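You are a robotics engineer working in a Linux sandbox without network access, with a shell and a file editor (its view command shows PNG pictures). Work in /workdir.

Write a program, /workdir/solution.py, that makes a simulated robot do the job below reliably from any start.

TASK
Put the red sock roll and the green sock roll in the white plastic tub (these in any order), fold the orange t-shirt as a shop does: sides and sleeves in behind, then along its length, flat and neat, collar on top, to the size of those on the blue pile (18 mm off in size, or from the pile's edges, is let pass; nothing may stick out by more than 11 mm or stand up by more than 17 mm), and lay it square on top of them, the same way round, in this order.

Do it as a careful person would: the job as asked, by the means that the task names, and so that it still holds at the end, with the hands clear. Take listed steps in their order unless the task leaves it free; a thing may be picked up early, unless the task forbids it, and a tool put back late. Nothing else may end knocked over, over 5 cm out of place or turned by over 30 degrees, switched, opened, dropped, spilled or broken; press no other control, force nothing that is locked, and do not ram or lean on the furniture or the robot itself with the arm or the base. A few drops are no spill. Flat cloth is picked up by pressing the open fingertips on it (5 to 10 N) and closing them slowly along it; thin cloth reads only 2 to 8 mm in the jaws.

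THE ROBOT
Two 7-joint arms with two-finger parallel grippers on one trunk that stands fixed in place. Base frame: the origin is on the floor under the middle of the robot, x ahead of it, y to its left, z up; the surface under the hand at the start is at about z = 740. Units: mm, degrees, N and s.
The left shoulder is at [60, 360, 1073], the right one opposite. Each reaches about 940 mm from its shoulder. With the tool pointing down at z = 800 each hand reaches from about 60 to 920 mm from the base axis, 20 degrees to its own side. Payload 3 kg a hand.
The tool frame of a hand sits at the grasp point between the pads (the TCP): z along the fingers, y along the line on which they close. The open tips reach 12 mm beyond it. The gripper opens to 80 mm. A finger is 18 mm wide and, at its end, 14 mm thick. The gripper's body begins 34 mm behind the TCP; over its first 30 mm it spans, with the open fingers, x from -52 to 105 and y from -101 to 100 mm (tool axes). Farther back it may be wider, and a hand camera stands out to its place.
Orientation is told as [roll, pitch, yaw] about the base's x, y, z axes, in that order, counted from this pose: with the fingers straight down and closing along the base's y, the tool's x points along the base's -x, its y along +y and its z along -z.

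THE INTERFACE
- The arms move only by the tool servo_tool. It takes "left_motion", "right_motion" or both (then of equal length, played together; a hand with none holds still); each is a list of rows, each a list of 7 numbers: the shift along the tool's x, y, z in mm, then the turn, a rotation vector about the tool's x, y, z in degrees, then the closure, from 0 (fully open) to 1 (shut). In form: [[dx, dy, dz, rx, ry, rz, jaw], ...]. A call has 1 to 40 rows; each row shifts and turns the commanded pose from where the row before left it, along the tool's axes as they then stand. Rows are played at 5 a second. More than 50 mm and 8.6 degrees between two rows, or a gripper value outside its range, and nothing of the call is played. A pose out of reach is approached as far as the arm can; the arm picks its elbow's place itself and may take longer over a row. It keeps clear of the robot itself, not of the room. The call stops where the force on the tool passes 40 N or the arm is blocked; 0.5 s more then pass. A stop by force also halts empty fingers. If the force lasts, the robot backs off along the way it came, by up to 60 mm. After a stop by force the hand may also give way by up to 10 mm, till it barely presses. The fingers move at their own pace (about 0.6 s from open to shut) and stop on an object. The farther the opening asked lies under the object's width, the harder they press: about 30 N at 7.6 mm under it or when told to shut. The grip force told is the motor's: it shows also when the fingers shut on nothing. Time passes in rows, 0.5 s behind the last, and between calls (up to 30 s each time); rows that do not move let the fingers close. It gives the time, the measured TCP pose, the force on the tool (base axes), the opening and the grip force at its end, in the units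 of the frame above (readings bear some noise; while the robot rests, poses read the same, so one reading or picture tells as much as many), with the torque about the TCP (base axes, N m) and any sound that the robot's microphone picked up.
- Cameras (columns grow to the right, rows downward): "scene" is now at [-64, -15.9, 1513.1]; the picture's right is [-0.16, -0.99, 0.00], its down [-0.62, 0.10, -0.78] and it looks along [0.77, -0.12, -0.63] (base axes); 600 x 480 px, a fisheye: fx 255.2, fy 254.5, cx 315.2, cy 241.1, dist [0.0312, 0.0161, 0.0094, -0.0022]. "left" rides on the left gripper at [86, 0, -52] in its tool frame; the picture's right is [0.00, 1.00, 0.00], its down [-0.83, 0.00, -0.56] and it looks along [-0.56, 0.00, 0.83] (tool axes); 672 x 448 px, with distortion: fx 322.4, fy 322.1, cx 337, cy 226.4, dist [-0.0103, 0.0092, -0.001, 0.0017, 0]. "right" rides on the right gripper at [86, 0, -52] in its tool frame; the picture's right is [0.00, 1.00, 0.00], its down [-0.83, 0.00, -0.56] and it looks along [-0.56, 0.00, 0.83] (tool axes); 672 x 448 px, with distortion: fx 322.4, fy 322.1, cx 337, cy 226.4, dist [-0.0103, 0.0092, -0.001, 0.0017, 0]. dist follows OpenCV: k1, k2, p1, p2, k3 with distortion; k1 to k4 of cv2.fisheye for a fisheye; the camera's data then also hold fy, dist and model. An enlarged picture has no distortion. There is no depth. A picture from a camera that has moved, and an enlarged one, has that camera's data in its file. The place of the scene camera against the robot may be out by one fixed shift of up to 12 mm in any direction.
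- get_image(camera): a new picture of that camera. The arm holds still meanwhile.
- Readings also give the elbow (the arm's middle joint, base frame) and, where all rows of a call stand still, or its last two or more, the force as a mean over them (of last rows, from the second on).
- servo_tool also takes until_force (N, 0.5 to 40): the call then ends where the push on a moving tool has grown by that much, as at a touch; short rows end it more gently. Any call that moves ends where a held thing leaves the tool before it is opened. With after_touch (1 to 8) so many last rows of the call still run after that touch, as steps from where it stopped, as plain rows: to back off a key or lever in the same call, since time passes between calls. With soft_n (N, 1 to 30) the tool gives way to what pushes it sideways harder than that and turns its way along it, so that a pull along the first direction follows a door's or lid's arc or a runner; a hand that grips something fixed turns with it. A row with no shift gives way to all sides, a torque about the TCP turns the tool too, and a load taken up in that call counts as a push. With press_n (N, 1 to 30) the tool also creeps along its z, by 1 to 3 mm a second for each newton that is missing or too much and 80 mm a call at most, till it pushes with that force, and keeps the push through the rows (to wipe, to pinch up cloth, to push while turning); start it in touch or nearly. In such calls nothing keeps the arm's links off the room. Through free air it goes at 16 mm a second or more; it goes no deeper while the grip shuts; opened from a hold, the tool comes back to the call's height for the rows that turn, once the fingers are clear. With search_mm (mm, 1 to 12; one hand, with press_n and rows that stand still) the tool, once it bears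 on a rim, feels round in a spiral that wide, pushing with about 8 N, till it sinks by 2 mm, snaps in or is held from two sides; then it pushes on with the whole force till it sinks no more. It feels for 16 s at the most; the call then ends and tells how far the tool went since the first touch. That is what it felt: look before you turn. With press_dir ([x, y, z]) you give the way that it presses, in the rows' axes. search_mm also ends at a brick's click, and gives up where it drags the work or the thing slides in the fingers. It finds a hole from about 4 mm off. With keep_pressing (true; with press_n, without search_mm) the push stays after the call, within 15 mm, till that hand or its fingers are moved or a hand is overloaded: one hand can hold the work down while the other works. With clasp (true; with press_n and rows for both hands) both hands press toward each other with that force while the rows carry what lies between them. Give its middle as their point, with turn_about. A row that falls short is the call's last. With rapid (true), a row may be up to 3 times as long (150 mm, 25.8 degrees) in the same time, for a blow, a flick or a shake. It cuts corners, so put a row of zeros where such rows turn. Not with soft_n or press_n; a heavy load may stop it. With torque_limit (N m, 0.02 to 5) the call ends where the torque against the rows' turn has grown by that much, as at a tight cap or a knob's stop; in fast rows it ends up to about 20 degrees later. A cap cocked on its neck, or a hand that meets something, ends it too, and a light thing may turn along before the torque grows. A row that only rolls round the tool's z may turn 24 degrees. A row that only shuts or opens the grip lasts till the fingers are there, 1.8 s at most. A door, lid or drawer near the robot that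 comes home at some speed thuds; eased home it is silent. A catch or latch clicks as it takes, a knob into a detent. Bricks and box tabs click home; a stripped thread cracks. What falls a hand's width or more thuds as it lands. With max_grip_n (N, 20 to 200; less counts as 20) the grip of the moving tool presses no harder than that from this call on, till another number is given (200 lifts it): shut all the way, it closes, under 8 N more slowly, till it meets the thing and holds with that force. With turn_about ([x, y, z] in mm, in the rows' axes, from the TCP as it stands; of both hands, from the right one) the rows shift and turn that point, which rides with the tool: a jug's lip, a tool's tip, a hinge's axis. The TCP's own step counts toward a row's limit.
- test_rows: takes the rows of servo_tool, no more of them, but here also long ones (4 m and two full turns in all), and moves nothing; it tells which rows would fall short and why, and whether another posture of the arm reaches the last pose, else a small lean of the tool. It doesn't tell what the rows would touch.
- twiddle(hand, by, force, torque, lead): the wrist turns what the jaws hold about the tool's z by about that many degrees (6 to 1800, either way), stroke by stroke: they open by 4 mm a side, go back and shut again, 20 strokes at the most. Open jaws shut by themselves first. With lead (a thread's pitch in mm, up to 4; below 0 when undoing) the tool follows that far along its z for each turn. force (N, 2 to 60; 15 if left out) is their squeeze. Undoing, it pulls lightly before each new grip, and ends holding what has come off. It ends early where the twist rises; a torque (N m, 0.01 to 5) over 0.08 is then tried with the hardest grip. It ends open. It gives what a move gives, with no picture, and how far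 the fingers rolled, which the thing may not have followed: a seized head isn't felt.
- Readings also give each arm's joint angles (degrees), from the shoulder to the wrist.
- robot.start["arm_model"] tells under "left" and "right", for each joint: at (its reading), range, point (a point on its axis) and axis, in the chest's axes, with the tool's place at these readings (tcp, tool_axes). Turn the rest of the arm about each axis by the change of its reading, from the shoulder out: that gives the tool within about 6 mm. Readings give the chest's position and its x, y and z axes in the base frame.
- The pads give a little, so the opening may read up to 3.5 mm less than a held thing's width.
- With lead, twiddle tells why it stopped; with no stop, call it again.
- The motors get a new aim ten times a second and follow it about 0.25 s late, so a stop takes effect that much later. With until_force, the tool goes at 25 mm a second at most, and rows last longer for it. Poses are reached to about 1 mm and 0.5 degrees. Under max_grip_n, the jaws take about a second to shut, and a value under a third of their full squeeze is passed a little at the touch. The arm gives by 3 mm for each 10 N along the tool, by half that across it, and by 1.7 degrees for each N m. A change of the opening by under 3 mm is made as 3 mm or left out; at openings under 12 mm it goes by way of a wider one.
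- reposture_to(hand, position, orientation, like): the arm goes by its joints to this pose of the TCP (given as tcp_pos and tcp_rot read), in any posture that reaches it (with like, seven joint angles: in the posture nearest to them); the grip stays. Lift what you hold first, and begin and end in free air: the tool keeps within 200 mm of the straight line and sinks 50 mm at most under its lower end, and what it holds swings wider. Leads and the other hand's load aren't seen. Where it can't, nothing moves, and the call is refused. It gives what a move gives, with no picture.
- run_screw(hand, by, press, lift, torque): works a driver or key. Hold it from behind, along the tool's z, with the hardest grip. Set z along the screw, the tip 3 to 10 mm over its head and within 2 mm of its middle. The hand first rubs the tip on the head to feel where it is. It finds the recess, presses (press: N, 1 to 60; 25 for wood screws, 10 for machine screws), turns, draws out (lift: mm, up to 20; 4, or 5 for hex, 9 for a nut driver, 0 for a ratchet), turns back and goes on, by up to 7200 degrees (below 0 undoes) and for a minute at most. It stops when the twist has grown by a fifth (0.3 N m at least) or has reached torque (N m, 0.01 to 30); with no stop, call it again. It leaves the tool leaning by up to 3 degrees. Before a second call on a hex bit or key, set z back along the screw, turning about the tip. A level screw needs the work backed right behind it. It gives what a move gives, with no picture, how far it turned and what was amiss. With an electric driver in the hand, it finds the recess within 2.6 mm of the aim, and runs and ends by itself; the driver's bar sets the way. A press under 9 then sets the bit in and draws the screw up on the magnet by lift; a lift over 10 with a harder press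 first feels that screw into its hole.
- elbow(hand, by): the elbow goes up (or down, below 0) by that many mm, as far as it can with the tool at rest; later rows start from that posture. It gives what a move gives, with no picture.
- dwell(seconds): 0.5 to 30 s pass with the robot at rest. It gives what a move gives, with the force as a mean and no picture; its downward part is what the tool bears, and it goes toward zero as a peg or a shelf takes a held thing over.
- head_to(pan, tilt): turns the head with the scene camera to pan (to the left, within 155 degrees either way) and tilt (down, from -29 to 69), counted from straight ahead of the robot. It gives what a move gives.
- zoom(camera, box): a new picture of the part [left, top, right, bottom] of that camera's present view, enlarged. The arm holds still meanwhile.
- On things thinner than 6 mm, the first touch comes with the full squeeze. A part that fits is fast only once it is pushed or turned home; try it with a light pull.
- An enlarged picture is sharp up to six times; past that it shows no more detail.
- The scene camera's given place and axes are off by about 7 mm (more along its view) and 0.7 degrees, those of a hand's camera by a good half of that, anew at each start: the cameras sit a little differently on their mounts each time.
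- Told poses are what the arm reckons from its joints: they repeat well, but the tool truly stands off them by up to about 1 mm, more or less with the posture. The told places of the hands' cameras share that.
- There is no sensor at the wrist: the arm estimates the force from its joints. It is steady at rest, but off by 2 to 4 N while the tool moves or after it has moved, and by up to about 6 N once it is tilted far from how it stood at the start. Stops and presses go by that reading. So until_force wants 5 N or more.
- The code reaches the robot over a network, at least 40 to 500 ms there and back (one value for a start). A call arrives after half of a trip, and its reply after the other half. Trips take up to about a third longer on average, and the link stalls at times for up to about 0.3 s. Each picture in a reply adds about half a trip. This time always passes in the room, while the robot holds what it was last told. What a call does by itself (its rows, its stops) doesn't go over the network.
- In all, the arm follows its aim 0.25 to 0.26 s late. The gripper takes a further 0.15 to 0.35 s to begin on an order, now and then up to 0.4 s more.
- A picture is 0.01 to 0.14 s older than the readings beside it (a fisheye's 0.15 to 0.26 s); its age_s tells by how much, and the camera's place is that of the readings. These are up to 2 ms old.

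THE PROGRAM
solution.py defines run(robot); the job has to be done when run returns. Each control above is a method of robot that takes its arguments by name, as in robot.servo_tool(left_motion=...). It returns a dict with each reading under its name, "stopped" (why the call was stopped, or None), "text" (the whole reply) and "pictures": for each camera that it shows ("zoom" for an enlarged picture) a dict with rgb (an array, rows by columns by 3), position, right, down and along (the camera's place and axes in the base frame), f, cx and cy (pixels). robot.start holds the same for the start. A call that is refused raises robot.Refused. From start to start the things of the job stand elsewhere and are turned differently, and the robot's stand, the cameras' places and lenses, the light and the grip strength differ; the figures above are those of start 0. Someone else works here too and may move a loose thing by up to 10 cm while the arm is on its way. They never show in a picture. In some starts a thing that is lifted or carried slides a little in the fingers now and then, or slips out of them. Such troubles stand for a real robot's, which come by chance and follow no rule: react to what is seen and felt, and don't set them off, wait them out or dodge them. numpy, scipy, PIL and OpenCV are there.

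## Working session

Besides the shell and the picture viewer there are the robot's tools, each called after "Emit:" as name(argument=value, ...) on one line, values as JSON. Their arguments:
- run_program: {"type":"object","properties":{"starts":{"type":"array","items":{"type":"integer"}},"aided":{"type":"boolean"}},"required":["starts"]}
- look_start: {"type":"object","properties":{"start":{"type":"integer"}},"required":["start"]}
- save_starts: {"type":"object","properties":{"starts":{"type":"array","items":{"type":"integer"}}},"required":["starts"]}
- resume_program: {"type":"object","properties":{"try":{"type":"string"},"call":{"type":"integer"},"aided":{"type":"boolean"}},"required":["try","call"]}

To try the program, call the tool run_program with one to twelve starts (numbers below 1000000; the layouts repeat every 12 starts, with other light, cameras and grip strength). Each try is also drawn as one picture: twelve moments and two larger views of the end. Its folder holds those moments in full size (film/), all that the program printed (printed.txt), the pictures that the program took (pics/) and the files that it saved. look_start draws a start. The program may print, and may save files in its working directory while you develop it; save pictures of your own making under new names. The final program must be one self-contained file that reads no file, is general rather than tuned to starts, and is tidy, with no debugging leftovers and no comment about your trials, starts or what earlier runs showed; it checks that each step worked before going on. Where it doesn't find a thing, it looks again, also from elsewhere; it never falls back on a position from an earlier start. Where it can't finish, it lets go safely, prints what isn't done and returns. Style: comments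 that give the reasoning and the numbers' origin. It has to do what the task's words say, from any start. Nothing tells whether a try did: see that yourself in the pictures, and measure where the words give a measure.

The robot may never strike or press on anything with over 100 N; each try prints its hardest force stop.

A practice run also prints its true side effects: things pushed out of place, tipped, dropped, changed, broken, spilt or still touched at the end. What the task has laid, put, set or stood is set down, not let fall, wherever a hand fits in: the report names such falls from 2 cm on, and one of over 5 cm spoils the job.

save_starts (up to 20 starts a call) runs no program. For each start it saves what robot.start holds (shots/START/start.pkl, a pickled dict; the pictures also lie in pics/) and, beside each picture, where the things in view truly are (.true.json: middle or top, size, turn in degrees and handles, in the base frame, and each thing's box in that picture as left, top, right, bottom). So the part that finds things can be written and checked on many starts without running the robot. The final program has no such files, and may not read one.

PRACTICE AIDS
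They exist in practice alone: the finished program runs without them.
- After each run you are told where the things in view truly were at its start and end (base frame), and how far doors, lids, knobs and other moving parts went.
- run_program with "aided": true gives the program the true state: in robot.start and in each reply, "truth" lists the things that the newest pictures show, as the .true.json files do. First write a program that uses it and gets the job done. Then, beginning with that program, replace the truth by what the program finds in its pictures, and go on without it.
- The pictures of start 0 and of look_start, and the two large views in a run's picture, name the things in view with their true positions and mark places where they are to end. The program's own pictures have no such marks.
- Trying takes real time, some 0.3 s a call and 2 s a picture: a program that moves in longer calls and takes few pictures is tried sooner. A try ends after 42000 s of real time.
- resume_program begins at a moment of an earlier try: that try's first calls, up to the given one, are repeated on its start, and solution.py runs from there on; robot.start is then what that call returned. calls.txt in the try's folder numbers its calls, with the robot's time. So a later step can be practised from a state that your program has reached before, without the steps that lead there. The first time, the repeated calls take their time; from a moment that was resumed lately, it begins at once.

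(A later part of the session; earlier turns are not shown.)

Emit:
run_program(starts=[0,1,2,3,4,5,6,7,8,9,10,11])

```text
start 0: the program ran to its end; ended at 200 s after 100 calls; force stops 0; side effects: none; picture: runs/023_start0/film.png
truly, at the start (base frame, mm): red sock roll middle [627.0, -194.0, 762.0], turned -79.0 degrees; tub top [941.0, -318.0, 744.0], turned -84.0 degrees; green sock roll middle [760.0, -197.0, 762.0], turned -99.0 degrees; orange t-shirt middle [735.0, 362.0, 769.0], its own corners (two of the hem, then the upper outer ends) [[723.0, 277.0, 746.0], [768.0, 355.0, 758.0], [633.0, 356.0, 745.0], [806.0, 336.0, 745.0]], the middle of its top edge [659.0, 440.0, 747.0], 19% lying open; folded blue t-shirt middle [698.0, -389.0, 771.0], turned -75.0 degrees; grey laundry basket middle [733.0, 370.0, 770.0], turned -99.0 degrees; folded blue t-shirt middle [705.0, -393.0, 750.0], turned -77.0 degrees
truly, at the end (base frame, mm): red sock roll middle [627.0, -194.0, 762.0], turned -79.0 degrees; tub top [941.0, -318.0, 744.0], turned -84.0 degrees; green sock roll middle [760.0, -197.0, 762.0], turned -99.0 degrees; orange t-shirt middle [735.0, 362.0, 769.0], its own corners (two of the hem, then the upper outer ends) [[723.0, 277.0, 746.0], [767.0, 355.0, 758.0], [633.0, 356.0, 745.0], [806.0, 336.0, 745.0]], the middle of its top edge [659.0, 440.0, 747.0], 19% lying open; folded blue t-shirt middle [698.0, -389.0, 771.0], turned -75.0 degrees; folded blue t-shirt middle [705.0, -393.0, 750.0], turned -77.0 degrees

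start 1: the program ran to its end; ended at 234 s after 121 calls; force stops 0; side effects: none; picture: runs/023_start1/film.png
truly, at the start (base frame, mm): red sock roll middle [669.0, -173.0, 762.0], turned -75.0 degrees; tub top [917.0, -275.0, 744.0], turned -90.0 degrees; green sock roll middle [767.0, -191.0, 762.0], turned -98.0 degrees; orange t-shirt middle [742.0, 318.0, 769.0], its own corners (two of the hem, then the upper outer ends) [[737.0, 233.0, 746.0], [774.0, 314.0, 758.0], [641.0, 304.0, 745.0], [814.0, 297.0, 745.0]], the middle of its top edge [660.0, 390.0, 747.0], 19% lying open; folded blue t-shirt middle [685.0, -374.0, 771.0], turned -83.0 degrees; grey laundry basket middle [739.0, 326.0, 770.0], turned -94.0 degrees; folded blue t-shirt middle [692.0, -378.0, 750.0], turned -86.0 degrees
truly, at the end (base frame, mm): red sock roll middle [669.0, -173.0, 762.0], turned -75.0 degrees; tub top [917.0, -275.0, 744.0], turned -90.0 degrees; green sock roll middle [767.0, -191.0, 762.0], turned -98.0 degrees; orange t-shirt middle [742.0, 318.0, 769.0], its own corners (two of the hem, then the upper outer ends) [[737.0, 233.0, 746.0], [774.0, 314.0, 758.0], [641.0, 304.0, 745.0], [814.0, 297.0, 745.0]], the middle of its top edge [660.0, 390.0, 747.0], 19% lying open; folded blue t-shirt middle [685.0, -374.0, 771.0], turned -83.0 degrees; folded blue t-shirt middle [692.0, -378.0, 750.0], turned -86.0 degrees

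start 2: the program ran to its end; ended at 225 s after 116 calls; force stops 0; side effects: none; picture: runs/023_start2/film.png
truly, at the start (base frame, mm): red sock roll middle [624.0, -332.0, 762.0], turned -104.0 degrees; tub top [936.0, -455.0, 744.0], turned -86.0 degrees; green sock roll middle [750.0, -349.0, 762.0], turned -94.0 degrees; orange t-shirt middle [712.0, 191.0, 769.0], its own corners (two of the hem, then the upper outer ends) [[716.0, 105.0, 746.0], [744.0, 190.0, 758.0], [613.0, 165.0, 745.0], [785.0, 178.0, 745.0]], the middle of its top edge [622.0, 253.0, 747.0], 19% lying open; grey laundry basket middle [708.0, 198.0, 770.0], turned -88.0 degrees; folded blue t-shirt middle [683.0, -526.0, 771.0], turned -97.0 degrees; folded blue t-shirt middle [689.0, -532.0, 750.0], turned -100.0 degrees
truly, at the end (base frame, mm): red sock roll middle [624.0, -332.0, 762.0], turned -104.0 degrees; tub top [936.0, -455.0, 744.0], turned -86.0 degrees; green sock roll middle [750.0, -349.0, 762.0], turned -94.0 degrees; orange t-shirt middle [747.0, 141.0, 783.0], its own corners (two of the hem, then the upper outer ends) [[757.0, 282.0, 751.0], [770.0, 227.0, 760.0], [714.0, 134.0, 749.0], [804.0, 224.0, 771.0]], the middle of its top edge [712.0, 138.0, 828.0], 22% lying open; folded blue t-shirt middle [683.0, -526.0, 771.0], turned -97.0 degrees; folded blue t-shirt middle [689.0, -532.0, 750.0], turned -100.0 degrees

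start 3: the program ran to its end; ended at 206 s after 104 calls; force stops 0; side effects: none; picture: runs/023_start3/film.png
truly, at the start (base frame, mm): red sock roll middle [621.0, -221.0, 762.0], turned -62.0 degrees; tub top [927.0, -335.0, 744.0], turned -83.0 degrees; green sock roll middle [744.0, -229.0, 762.0], turned -93.0 degrees; orange t-shirt middle [711.0, 285.0, 769.0], its own corners (two of the hem, then the upper outer ends) [[713.0, 199.0, 746.0], [744.0, 283.0, 758.0], [612.0, 262.0, 745.0], [785.0, 270.0, 745.0]], the middle of its top edge [624.0, 350.0, 747.0], 19% lying open; grey laundry basket middle [708.0, 292.0, 770.0], turned -90.0 degrees; folded blue t-shirt middle [693.0, -427.0, 771.0], turned -89.0 degrees; folded blue t-shirt middle [699.0, -432.0, 750.0], turned -92.0 degrees
truly, at the end (base frame, mm): red sock roll middle [621.0, -221.0, 762.0], turned -62.0 degrees; tub top [927.0, -335.0, 744.0], turned -83.0 degrees; green sock roll middle [744.0, -229.0, 762.0], turned -93.0 degrees; orange t-shirt middle [731.0, 174.0, 787.0], its own corners (two of the hem, then the upper outer ends) [[810.0, 213.0, 785.0], [763.0, 211.0, 802.0], [695.0, 310.0, 752.0], [799.0, 187.0, 760.0]], the middle of its top edge [699.0, 231.0, 767.0], 20% lying open; folded blue t-shirt middle [693.0, -427.0, 771.0], turned -89.0 degrees; folded blue t-shirt middle [699.0, -432.0, 750.0], turned -92.0 degrees

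start 4: the program ran to its end; ended at 230 s after 122 calls; force stops 0; side effects: none; picture: runs/023_start4/film.png
truly, at the start (base frame, mm): red sock roll middle [613.0, -292.0, 762.0], turned -109.0 degrees; tub top [947.0, -403.0, 744.0], turned -96.0 degrees; green sock roll middle [747.0, -297.0, 762.0], turned -94.0 degrees; orange t-shirt middle [723.0, 261.0, 769.0], its own corners (two of the hem, then the upper outer ends) [[707.0, 177.0, 746.0], [755.0, 253.0, 758.0], [621.0, 259.0, 745.0], [792.0, 232.0, 745.0]], the middle of its top edge [650.0, 342.0, 747.0], 19% lying open; folded blue t-shirt middle [678.0, -482.0, 771.0], turned -95.0 degrees; folded blue t-shirt middle [684.0, -488.0, 750.0], turned -98.0 degrees; grey laundry basket middle [721.0, 269.0, 770.0], turned -101.0 degrees
truly, at the end (base frame, mm): red sock roll middle [613.0, -292.0, 762.0], turned -109.0 degrees; tub top [947.0, -403.0, 744.0], turned -96.0 degrees; green sock roll middle [747.0, -297.0, 762.0], turned -94.0 degrees; orange t-shirt middle [739.0, 193.0, 780.0], its own corners (two of the hem, then the upper outer ends) [[798.0, 276.0, 751.0], [740.0, 282.0, 750.0], [710.0, 346.0, 753.0], [763.0, 163.0, 745.0]], the middle of its top edge [744.0, 279.0, 777.0], 22% lying open; folded blue t-shirt middle [678.0, -482.0, 771.0], turned -95.0 degrees; folded blue t-shirt middle [684.0, -488.0, 750.0], turned -98.0 degrees

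start 5: the program ran to its end; ended at 226 s after 127 calls; force stops 0; side effects: none; picture: runs/023_start5/film.png
truly, at the start (base frame, mm): red sock roll middle [625.0, -230.0, 762.0], turned -109.0 degrees; tub top [920.0, -368.0, 744.0], turned -102.0 degrees; green sock roll middle [771.0, -240.0, 762.0], turned -78.0 degrees; orange t-shirt middle [737.0, 255.0, 769.0], its own corners (two of the hem, then the upper outer ends) [[726.0, 170.0, 746.0], [769.0, 248.0, 758.0], [635.0, 247.0, 745.0], [807.0, 229.0, 745.0]], the middle of its top edge [660.0, 332.0, 747.0], 19% lying open; grey laundry basket middle [734.0, 263.0, 770.0], turned -98.0 degrees; folded blue t-shirt middle [683.0, -414.0, 771.0], turned -87.0 degrees; folded blue t-shirt middle [690.0, -419.0, 750.0], turned -90.0 degrees
truly, at the end (base frame, mm): red sock roll middle [625.0, -230.0, 762.0], turned -109.0 degrees; tub top [920.0, -368.0, 744.0], turned -102.0 degrees; green sock roll middle [771.0, -240.0, 762.0], turned -78.0 degrees; orange t-shirt middle [738.0, 173.0, 784.0], its own corners (two of the hem, then the upper outer ends) [[795.0, 274.0, 746.0], [718.0, 240.0, 752.0], [710.0, 281.0, 746.0], [785.0, 159.0, 745.0]], the middle of its top edge [737.0, 250.0, 769.0], 20% lying open; folded blue t-shirt middle [683.0, -414.0, 771.0], turned -87.0 degrees; folded blue t-shirt middle [690.0, -419.0, 750.0], turned -90.0 degrees

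start 6: the program ran to its end; ended at 207 s after 92 calls; force stops 0; side effects: none; picture: runs/023_start6/film.png
truly, at the start (base frame, mm): red sock roll middle [637.0, -39.0, 762.0], turned -91.0 degrees; tub top [935.0, -177.0, 744.0], turned -83.0 degrees; green sock roll middle [760.0, -32.0, 762.0], turned -113.0 degrees; orange t-shirt middle [716.0, 459.0, 769.0], its own corners (two of the hem, then the upper outer ends) [[712.0, 373.0, 746.0], [749.0, 455.0, 758.0], [615.0, 442.0, 745.0], [788.0, 439.0, 745.0]], the middle of its top edge [633.0, 529.0, 747.0], 19% lying open; folded blue t-shirt middle [699.0, -215.0, 771.0], turned -89.0 degrees; folded blue t-shirt middle [705.0, -220.0, 750.0], turned -91.0 degrees; grey laundry basket middle [713.0, 466.0, 770.0], turned -93.0 degrees
truly, at the end (base frame, mm): red sock roll middle [637.0, -39.0, 762.0], turned -91.0 degrees; tub top [935.0, -177.0, 744.0], turned -83.0 degrees; green sock roll middle [760.0, -32.0, 762.0], turned -113.0 degrees; orange t-shirt middle [716.0, 459.0, 769.0], its own corners (two of the hem, then the upper outer ends) [[712.0, 373.0, 746.0], [749.0, 455.0, 758.0], [615.0, 442.0, 745.0], [788.0, 439.0, 745.0]], the middle of its top edge [633.0, 529.0, 747.0], 19% lying open; grey laundry basket middle [713.0, 466.0, 770.0], turned -93.0 degrees

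start 7: the program ran to its end; ended at 235 s after 125 calls; force stops 0; side effects: none; picture: runs/023_start7/film.png
truly, at the start (base frame, mm): red sock roll middle [656.0, -175.0, 762.0], turned -72.0 degrees; tub top [940.0, -283.0, 744.0], turned -90.0 degrees; green sock roll middle [746.0, -181.0, 762.0], turned -96.0 degrees; orange t-shirt middle [736.0, 309.0, 769.0], its own corners (two of the hem, then the upper outer ends) [[728.0, 224.0, 746.0], [769.0, 304.0, 758.0], [635.0, 298.0, 745.0], [808.0, 286.0, 745.0]], the middle of its top edge [657.0, 384.0, 747.0], 19% lying open; grey laundry basket middle [734.0, 317.0, 770.0], turned -96.0 degrees; folded blue t-shirt middle [698.0, -394.0, 771.0], turned -82.0 degrees; folded blue t-shirt middle [705.0, -399.0, 750.0], turned -85.0 degrees
truly, at the end (base frame, mm): red sock roll middle [656.0, -175.0, 762.0], turned -72.0 degrees; tub top [940.0, -283.0, 744.0], turned -90.0 degrees; green sock roll middle [746.0, -181.0, 762.0], turned -96.0 degrees; orange t-shirt middle [742.0, 208.0, 784.0], its own corners (two of the hem, then the upper outer ends) [[743.0, 302.0, 746.0], [742.0, 258.0, 755.0], [693.0, 321.0, 750.0], [829.0, 219.0, 751.0]], the middle of its top edge [718.0, 257.0, 800.0], 21% lying open; folded blue t-shirt middle [698.0, -394.0, 771.0], turned -82.0 degrees; folded blue t-shirt middle [705.0, -399.0, 750.0], turned -85.0 degrees

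start 8: the program ran to its end; ended at 238 s after 139 calls; force stops 0; side effects: none; picture: runs/023_start8/film.png
truly, at the start (base frame, mm): red sock roll middle [635.0, -121.0, 762.0], turned -111.0 degrees; tub top [943.0, -264.0, 744.0], turned -96.0 degrees; green sock roll middle [737.0, -150.0, 762.0], turned -106.0 degrees; orange t-shirt middle [738.0, 391.0, 769.0], its own corners (two of the hem, then the upper outer ends) [[744.0, 305.0, 746.0], [771.0, 391.0, 758.0], [640.0, 363.0, 745.0], [813.0, 379.0, 745.0]], the middle of its top edge [648.0, 452.0, 747.0], 19% lying open; folded blue t-shirt middle [699.0, -315.0, 771.0], turned -89.0 degrees; folded blue t-shirt middle [705.0, -320.0, 750.0], turned -91.0 degrees; grey laundry basket middle [735.0, 398.0, 770.0], turned -87.0 degrees
truly, at the end (base frame, mm): red sock roll middle [635.0, -121.0, 762.0], turned -111.0 degrees; tub top [943.0, -264.0, 744.0], turned -96.0 degrees; green sock roll middle [737.0, -150.0, 762.0], turned -106.0 degrees; orange t-shirt middle [738.0, 391.0, 769.0], its own corners (two of the hem, then the upper outer ends) [[744.0, 305.0, 746.0], [771.0, 391.0, 758.0], [640.0, 363.0, 745.0], [813.0, 379.0, 745.0]], the middle of its top edge [648.0, 452.0, 747.0], 19% lying open; grey laundry basket middle [735.0, 398.0, 770.0], turned -87.0 degrees; folded blue t-shirt middle [699.0, -315.0, 771.0], turned -89.0 degrees

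start 9: the program ran to its end; ended at 220 s after 104 calls; force stops 0; side effects: none; picture: runs/023_start9/film.png
truly, at the start (base frame, mm): red sock roll middle [640.0, -228.0, 762.0], turned -105.0 degrees; tub top [937.0, -328.0, 744.0], turned -93.0 degrees; green sock roll middle [754.0, -268.0, 762.0], turned -98.0 degrees; orange t-shirt middle [724.0, 301.0, 769.0], its own corners (two of the hem, then the upper outer ends) [[732.0, 216.0, 746.0], [756.0, 302.0, 758.0], [626.0, 271.0, 745.0], [798.0, 292.0, 745.0]], the middle of its top edge [631.0, 360.0, 747.0], 19% lying open; grey laundry basket middle [720.0, 309.0, 770.0], turned -85.0 degrees; folded blue t-shirt middle [698.0, -431.0, 771.0], turned -88.0 degrees; folded blue t-shirt middle [705.0, -437.0, 750.0], turned -90.0 degrees
truly, at the end (base frame, mm): red sock roll middle [640.0, -228.0, 762.0], turned -105.0 degrees; tub top [937.0, -328.0, 744.0], turned -93.0 degrees; green sock roll middle [754.0, -268.0, 762.0], turned -98.0 degrees; orange t-shirt middle [740.0, 201.0, 782.0], its own corners (two of the hem, then the upper outer ends) [[760.0, 321.0, 749.0], [736.0, 268.0, 756.0], [693.0, 306.0, 753.0], [798.0, 208.0, 760.0]], the middle of its top edge [732.0, 255.0, 823.0], 20% lying open; folded blue t-shirt middle [698.0, -431.0, 771.0], turned -88.0 degrees; folded blue t-shirt middle [705.0, -437.0, 750.0], turned -90.0 degrees

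start 10: the program ran to its end; ended at 246 s after 118 calls; force stops 0; side effects: none; picture: runs/023_start10/film.png
truly, at the start (base frame, mm): red sock roll middle [655.0, -141.0, 762.0], turned -112.0 degrees; tub top [909.0, -249.0, 744.0], turned -92.0 degrees; green sock roll middle [777.0, -132.0, 762.0], turned -106.0 degrees; orange t-shirt middle [724.0, 407.0, 769.0], its own corners (two of the hem, then the upper outer ends) [[737.0, 322.0, 746.0], [756.0, 410.0, 758.0], [628.0, 370.0, 745.0], [799.0, 402.0, 745.0]], the middle of its top edge [628.0, 458.0, 747.0], 19% lying open; grey laundry basket middle [719.0, 414.0, 770.0], turned -81.0 degrees
truly, at the end (base frame, mm): red sock roll middle [655.0, -141.0, 762.0], turned -112.0 degrees; tub top [909.0, -249.0, 744.0], turned -92.0 degrees; green sock roll middle [777.0, -132.0, 762.0], turned -106.0 degrees; orange t-shirt middle [724.0, 407.0, 769.0], its own corners (two of the hem, then the upper outer ends) [[737.0, 322.0, 746.0], [756.0, 410.0, 758.0], [628.0, 370.0, 745.0], [799.0, 402.0, 745.0]], the middle of its top edge [628.0, 458.0, 747.0], 19% lying open; folded blue t-shirt middle [677.0, -334.0, 771.0], turned -90.0 degrees; grey laundry basket middle [719.0, 414.0, 770.0], turned -81.0 degrees; folded blue t-shirt middle [683.0, -340.0, 750.0], turned -93.0 degrees

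start 11: the program ran to its end; ended at 257 s after 125 calls; force stops 0; side effects: none; picture: runs/023_start11/film.png
truly, at the start (base frame, mm): red sock roll middle [615.0, -332.0, 762.0], turned -116.0 degrees; tub top [941.0, -440.0, 744.0], turned -83.0 degrees; green sock roll middle [757.0, -322.0, 762.0], turned -107.0 degrees; orange t-shirt middle [723.0, 219.0, 769.0], its own corners (two of the hem, then the upper outer ends) [[718.0, 133.0, 746.0], [755.0, 215.0, 758.0], [622.0, 203.0, 745.0], [795.0, 199.0, 745.0]], the middle of its top edge [640.0, 290.0, 747.0], 19% lying open; grey laundry basket middle [720.0, 227.0, 770.0], turned -94.0 degrees; folded blue t-shirt middle [681.0, -510.0, 771.0], turned -89.0 degrees; folded blue t-shirt middle [688.0, -515.0, 750.0], turned -91.0 degrees
truly, at the end (base frame, mm): red sock roll middle [615.0, -332.0, 762.0], turned -116.0 degrees; tub top [941.0, -440.0, 744.0], turned -83.0 degrees; green sock roll middle [757.0, -322.0, 762.0], turned -107.0 degrees; orange t-shirt middle [741.0, 169.0, 776.0], its own corners (two of the hem, then the upper outer ends) [[754.0, 271.0, 746.0], [765.0, 233.0, 752.0], [684.0, 291.0, 758.0], [793.0, 136.0, 745.0]], the middle of its top edge [735.0, 213.0, 777.0], 23% lying open; grey laundry basket middle [720.0, 227.0, 770.0], turned -94.0 degrees; folded blue t-shirt middle [681.0, -510.0, 771.0], turned -89.0 degrees; folded blue t-shirt middle [688.0, -515.0, 750.0], turned -91.0 degrees
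```

```bash
cd /workdir; cat runs/023_start*/log.txt | grep -E "^M |^let|Traceback" | sed 's/\[ */[/g; s/\. */ /g; s/  */ /g' | awk '{print}' | sort -k3,3 -k2,2 -k4,4n -k5,6 | cut -c1-150 | awk '{ if ($2=="FAIL") print; else {s=""; for(i=2;i<=12;i++) s=s" "$i; print s}}'
```

```text
M FAIL B -20 0 (-10, 6) 12 a move was cut short: out of reach True [557 6 23 8 894 3 -6 2] [744 7 2 8 890 8 190 ]
M FAIL B -20 0 (-10, 6) 19 a move was cut short: out of reach True [570 2 5 6 818 6 -5 9] [743 7 5 7 803 6 190 2]
M FAIL B -20 0 (-14, -6) 12 a move was cut short: out of reach True [558 5 21 3 892 8 5 7] [745 6 0 9 888 9 193 6]
M FAIL B -20 0 (-14, -6) 19 a move with the shirt was cut short: out of reach True [572 7 41 3 897 5 7] [744 4 47 7 921 8 193 8]
M FAIL B -20 0 (-14, -6) 26 a move with the shirt was cut short: out of reach True [574 1 53 8 950 4 6 2] [744 1 57 971 5 193 9]
M FAIL B -20 0 (0, 0) 12 a move was cut short: out of reach True [558 2 21 1 893 9 0 1] [744 1 1 889 8 179 9]
M FAIL B -20 0 (0, 0) 19 a move was cut short: out of reach True [562 4 5 3 838 2 -0 1] [744 4 7 805 4 180 ]
M FAIL B -20 0 (0, 0) 26 a move with the shirt was cut short: out of reach True [573 9 56 2 996 2 0 1] [743 7 57 1 1000 180 2]
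M FAIL B -20 0 (8, 10) 12 a move was cut short: out of reach True [556 4 19 7 892 9 -10 1] [743 9 1 6 889 5 172 ]
M FAIL B -20 0 (8, 10) 19 a move was cut short: out of reach True [570 2 5 6 818 8 -9 8] [742 9 6 9 804 2 172 2]
M FAIL B 20 0 (-10, 6) 12 a move was cut short: out of reach True [559 72 895 2 -6 ] [743 41 7 888 1 190 ]
M FAIL B 20 0 (-10, 6) 19 a move was cut short: out of reach True [566 8 46 5 828 1 -6 1] [745 6 47 4 804 3 190 3]
M FAIL B 20 0 (-10, 6) 26 a move with the shirt was cut short: out of reach True [575 4 96 6 1003 6 -5 8] [748 97 4 1027 6 190 1]
M FAIL B 20 0 (-14, -6) 12 a move was cut short: stopped in row 6 (left hand): the arm was blocked (arm near the other arm); the commanded pose is now
M FAIL B 20 0 (-14, -6) 19 a move was cut short: out of reach True [550 8 42 3 879 4 6 3] [745 45 8 847 6 194 ]
M FAIL B 20 0 (-14, -6) 26 a move with the shirt was cut short: out of reach True [575 4 85 909 2 6 4] [747 2 87 1 921 5 194 ]
M FAIL B 20 0 (0, 0) 12 a move was cut short: stopped in row 6 (left hand): the arm was blocked (arm near the other arm); the commanded pose is now th
M FAIL B 20 0 (0, 0) 19 a move was cut short: out of reach True [552 9 43 9 867 8 -0 ] [745 9 44 9 846 2 179 9]
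M FAIL B 20 0 (0, 0) 26 a move with the shirt was cut short: out of reach True [574 1 91 9 947 9 -0 4] [746 8 96 4 972 179 8]
M FAIL B 20 0 (8, 10) 12 a move was cut short: out of reach True [558 1 69 8 895 -10 1] [742 9 41 890 171 9]
M FAIL B 20 0 (8, 10) 19 a move was cut short: out of reach True [571 2 44 9 819 1 -9 7] [747 2 46 7 803 9 171 9]
M FAIL B 20 0 (8, 10) 26 a move with the shirt was cut short: out of reach True [573 9 96 8 1008 5 -9 9] [745 1 96 1 1027 6 172 2]
M FAIL B 55 0 (-10, 6) 12 a move was cut short: stopped in row 5 (left hand): the arm was blocked (arm near the other arm); the commanded pose is now 
M FAIL B 55 0 (-10, 6) 19 a move was cut short: out of reach True [569 7 81 1 818 3 -6 2] [749 2 82 7 815 7 190 ]
M FAIL B 55 0 (-10, 6) 26 a move with the shirt was cut short: out of reach True [573 9 109 6 882 7 -6 2] [752 3 118 897 1 190 1]
M FAIL B 55 0 (-14, -6) 12 a move was cut short: stopped in row 5 (left hand): the arm was blocked (arm near the other arm); the commanded pose is now
M FAIL B 55 0 (-14, -6) 19 a move was cut short: out of reach True [548 88 889 6 5 8] [738 6 75 9 889 8 193 6]
M FAIL B 55 0 (-14, -6) 26 a move with the shirt was cut short: out of reach True [572 101 9 862 7 5 8] [751 2 108 4 873 1 194 1]
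M FAIL B 55 0 (0, 0) 12 a move was cut short: stopped in row 5 (left hand): the arm was blocked (arm near the other arm); the commanded pose is now th
M FAIL B 55 0 (0, 0) 19 a move was cut short: out of reach True [573 9 81 7 808 1 0 3] [747 1 80 5 835 2 179 8]
M FAIL B 55 0 (0, 0) 26 a move was cut short: out of reach True [564 6 80 1 828 6 -0 2] [751 2 82 1 805 9 180 ]
M FAIL B 55 0 (8, 10) 12 a move was cut short: stopped in row 5 (left hand): the arm was blocked (arm near the other arm); the commanded pose is now t
M FAIL B 55 0 (8, 10) 19 a move was cut short: out of reach True [550 6 108 2 893 2 -9 8] [734 78 5 889 9 172 ]
M FAIL B 55 0 (8, 10) 26 a move was cut short: out of reach True [563 7 82 3 827 7 -9 9] [751 5 81 1 806 172 ]
 lay B -20 0 (-10, 6) 26 span 169 margin 48
 lay B -20 0 (8, 10) 26 span 170 margin 48
 pinch B -20 0 (-10, 6) 26 span 169 margin 34
 pinch B -20 0 (-14, -6) 19 span 172 margin -1
 pinch B -20 0 (-14, -6) 26 span 171 margin 20
 pinch B -20 0 (0, 0) 26 span 171 margin 27
 pinch B -20 0 (8, 10) 26 span 170 margin 34
 pinch B 20 0 (-10, 6) 26 span 173 margin 27
 pinch B 20 0 (-14, -6) 26 span 172 margin 13
 pinch B 20 0 (0, 0) 26 span 174 margin 13
 pinch B 20 0 (8, 10) 26 span 172 margin 27
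 pinch B 55 0 (-10, 6) 26 span 178 margin 6
 pinch B 55 0 (-14, -6) 26 span 179 margin -1
M FAIL H 250 (-10, 6) 12 a move was cut short: out of reach True [745 237 5 856 8 -189 9] [565 6 237 847 4 6 2]
M FAIL H 250 (-14, -6) 12 a move was cut short: stopped in row 5 (left hand): the arm was blocked (arm near the other arm); the commanded pose is now 
M FAIL H 250 (-14, -6) 19 a move with the shirt was cut short: out of reach True [743 7 322 4 1010 3 -194 2] [574 328 8 1009 5 -6 2]
M FAIL H 250 (0, 0) 12 a move was cut short: out of reach True [744 2 238 7 875 2 -180 ] [564 6 237 4 847 -0 ]
M FAIL H 250 (8, 10) 12 a move was cut short: out of reach True [744 4 238 855 6 -171 7] [563 1 237 4 847 10 3]
M FAIL H 290 (-10, 6) 12 a move with the shirt was cut short: out of reach True [744 5 333 1 1009 7 -190 ] [575 3 345 9 1007 5 5 9]
M FAIL H 290 (8, 10) 12 a move with the shirt was cut short: out of reach True [743 7 345 6 1008 -172 1] [573 5 351 6 1006 8 10 3]
M FAIL H 290 (8, 10) 19 a move with the shirt was cut short: out of reach True [743 7 319 9 1011 5 -172 1] [575 5 341 1 1008 7 10 ]
 lay H 250 (-10, 6) 19 span 170 margin 20 True
 lay H 250 (-10, 6) 26 span 170 margin 48 [-16
 lay H 250 (-14, -6) 26 span 168 margin 41 True
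 lay H 250 (0, 0) 19 span 169 margin 20 True
 lay H 250 (0, 0) 26 span 169 margin 48 [-17
 lay H 250 (8, 10) 19 span 172 margin 27 True
 lay H 250 (8, 10) 26 span 170 margin 48 [-14
 lay H 290 (-10, 6) 19 span 170 margin 27 True
 lay H 290 (-10, 6) 26 span 170 margin 48 [-14
 lay H 290 (-14, -6) 12 span 169 margin 41 True
 lay H 290 (-14, -6) 19 span 170 margin 34 True
 lay H 290 (-14, -6) 26 span 173 margin 41 True
 lay H 290 (0, 0) 12 span 169 margin 20 True
 lay H 290 (0, 0) 19 span 171 margin 27 True
 lay H 290 (0, 0) 26 span 172 margin 48 [-16
 lay H 290 (8, 10) 26 span 170 margin 48 [-12
 lay H 320 (-10, 6) 12 span 169 margin 48 [7
 lay H 320 (-10, 6) 19 span 172 margin 48 [6
 lay H 320 (-10, 6) 26 span 167 margin 48 [6
 lay H 320 (-14, -6) 12 span 170 margin 48 [7
 lay H 320 (-14, -6) 19 span 167 margin 48 [7
 lay H 320 (-14, -6) 26 span 171 margin 48 [8
 lay H 320 (0, 0) 12 span 170 margin 48 [10
 lay H 320 (0, 0) 19 span 170 margin 48 [10
 lay H 320 (0, 0) 26 span 170 margin 48 [10
 lay H 320 (8, 10) 12 span 168 margin 48 [-12
 lay H 320 (8, 10) 19 span 170 margin 48 [-11
 lay H 320 (8, 10) 26 span 169 margin 48 [-9
 pinch H 250 (-10, 6) 19 span 171 margin 13 True
 pinch H 250 (-10, 6) 26 span 170 margin 48 [-4
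 pinch H 250 (-14, -6) 19 span 169 margin 20 True
 pinch H 250 (-14, -6) 26 span 169 margin 48 [-4
 pinch H 250 (0, 0) 19 span 169 margin 20 True
 pinch H 250 (0, 0) 26 span 169 margin 48 [-1
 pinch H 250 (8, 10) 19 span 171 margin 27 True
 pinch H 250 (8, 10) 26 span 171 margin 48 [4
 pinch H 290 (-10, 6) 12 span 171 margin 20 True
 pinch H 290 (-10, 6) 19 span 170 margin 48 [-7
 pinch H 290 (-10, 6) 26 span 170 margin 48 [-8
 pinch H 290 (-14, -6) 12 span 170 margin 48 [-8
 pinch H 290 (-14, -6) 19 span 170 margin 48 [-8
 pinch H 290 (-14, -6) 26 span 170 margin 48 [-8
 pinch H 290 (0, 0) 12 span 169 margin 48 [-4
 pinch H 290 (0, 0) 19 span 170 margin 48 [-4
 pinch H 290 (0, 0) 26 span 170 margin 48 [-4
 pinch H 290 (8, 10) 12 span 171 margin 27 True
 pinch H 290 (8, 10) 19 span 170 margin 48 [1
 pinch H 290 (8, 10) 26 span 171 margin 48 [0
 pinch H 320 (-10, 6) 12 span 171 margin 48 [-10
 pinch H 320 (-10, 6) 19 span 172 margin 48 [-9
 pinch H 320 (-10, 6) 26 span 169 margin 48 [-10
 pinch H 320 (-14, -6) 12 span 170 margin 48 [-10
 pinch H 320 (-14, -6) 19 span 169 margin 48 [-10
 pinch H 320 (-14, -6) 26 span 171 margin 48 [-10
 pinch H 320 (0, 0) 12 span 170 margin 48 [-6
 pinch H 320 (0, 0) 19 span 170 margin 48 [-7
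 pinch H 320 (0, 0) 26 span 170 margin 48 [-6
 pinch H 320 (8, 10) 12 span 169 margin 48 [-1
 pinch H 320 (8, 10) 19 span 170 margin 48 [-1
 pinch H 320 (8, 10) 26 span 169 margin 48 [-2
```

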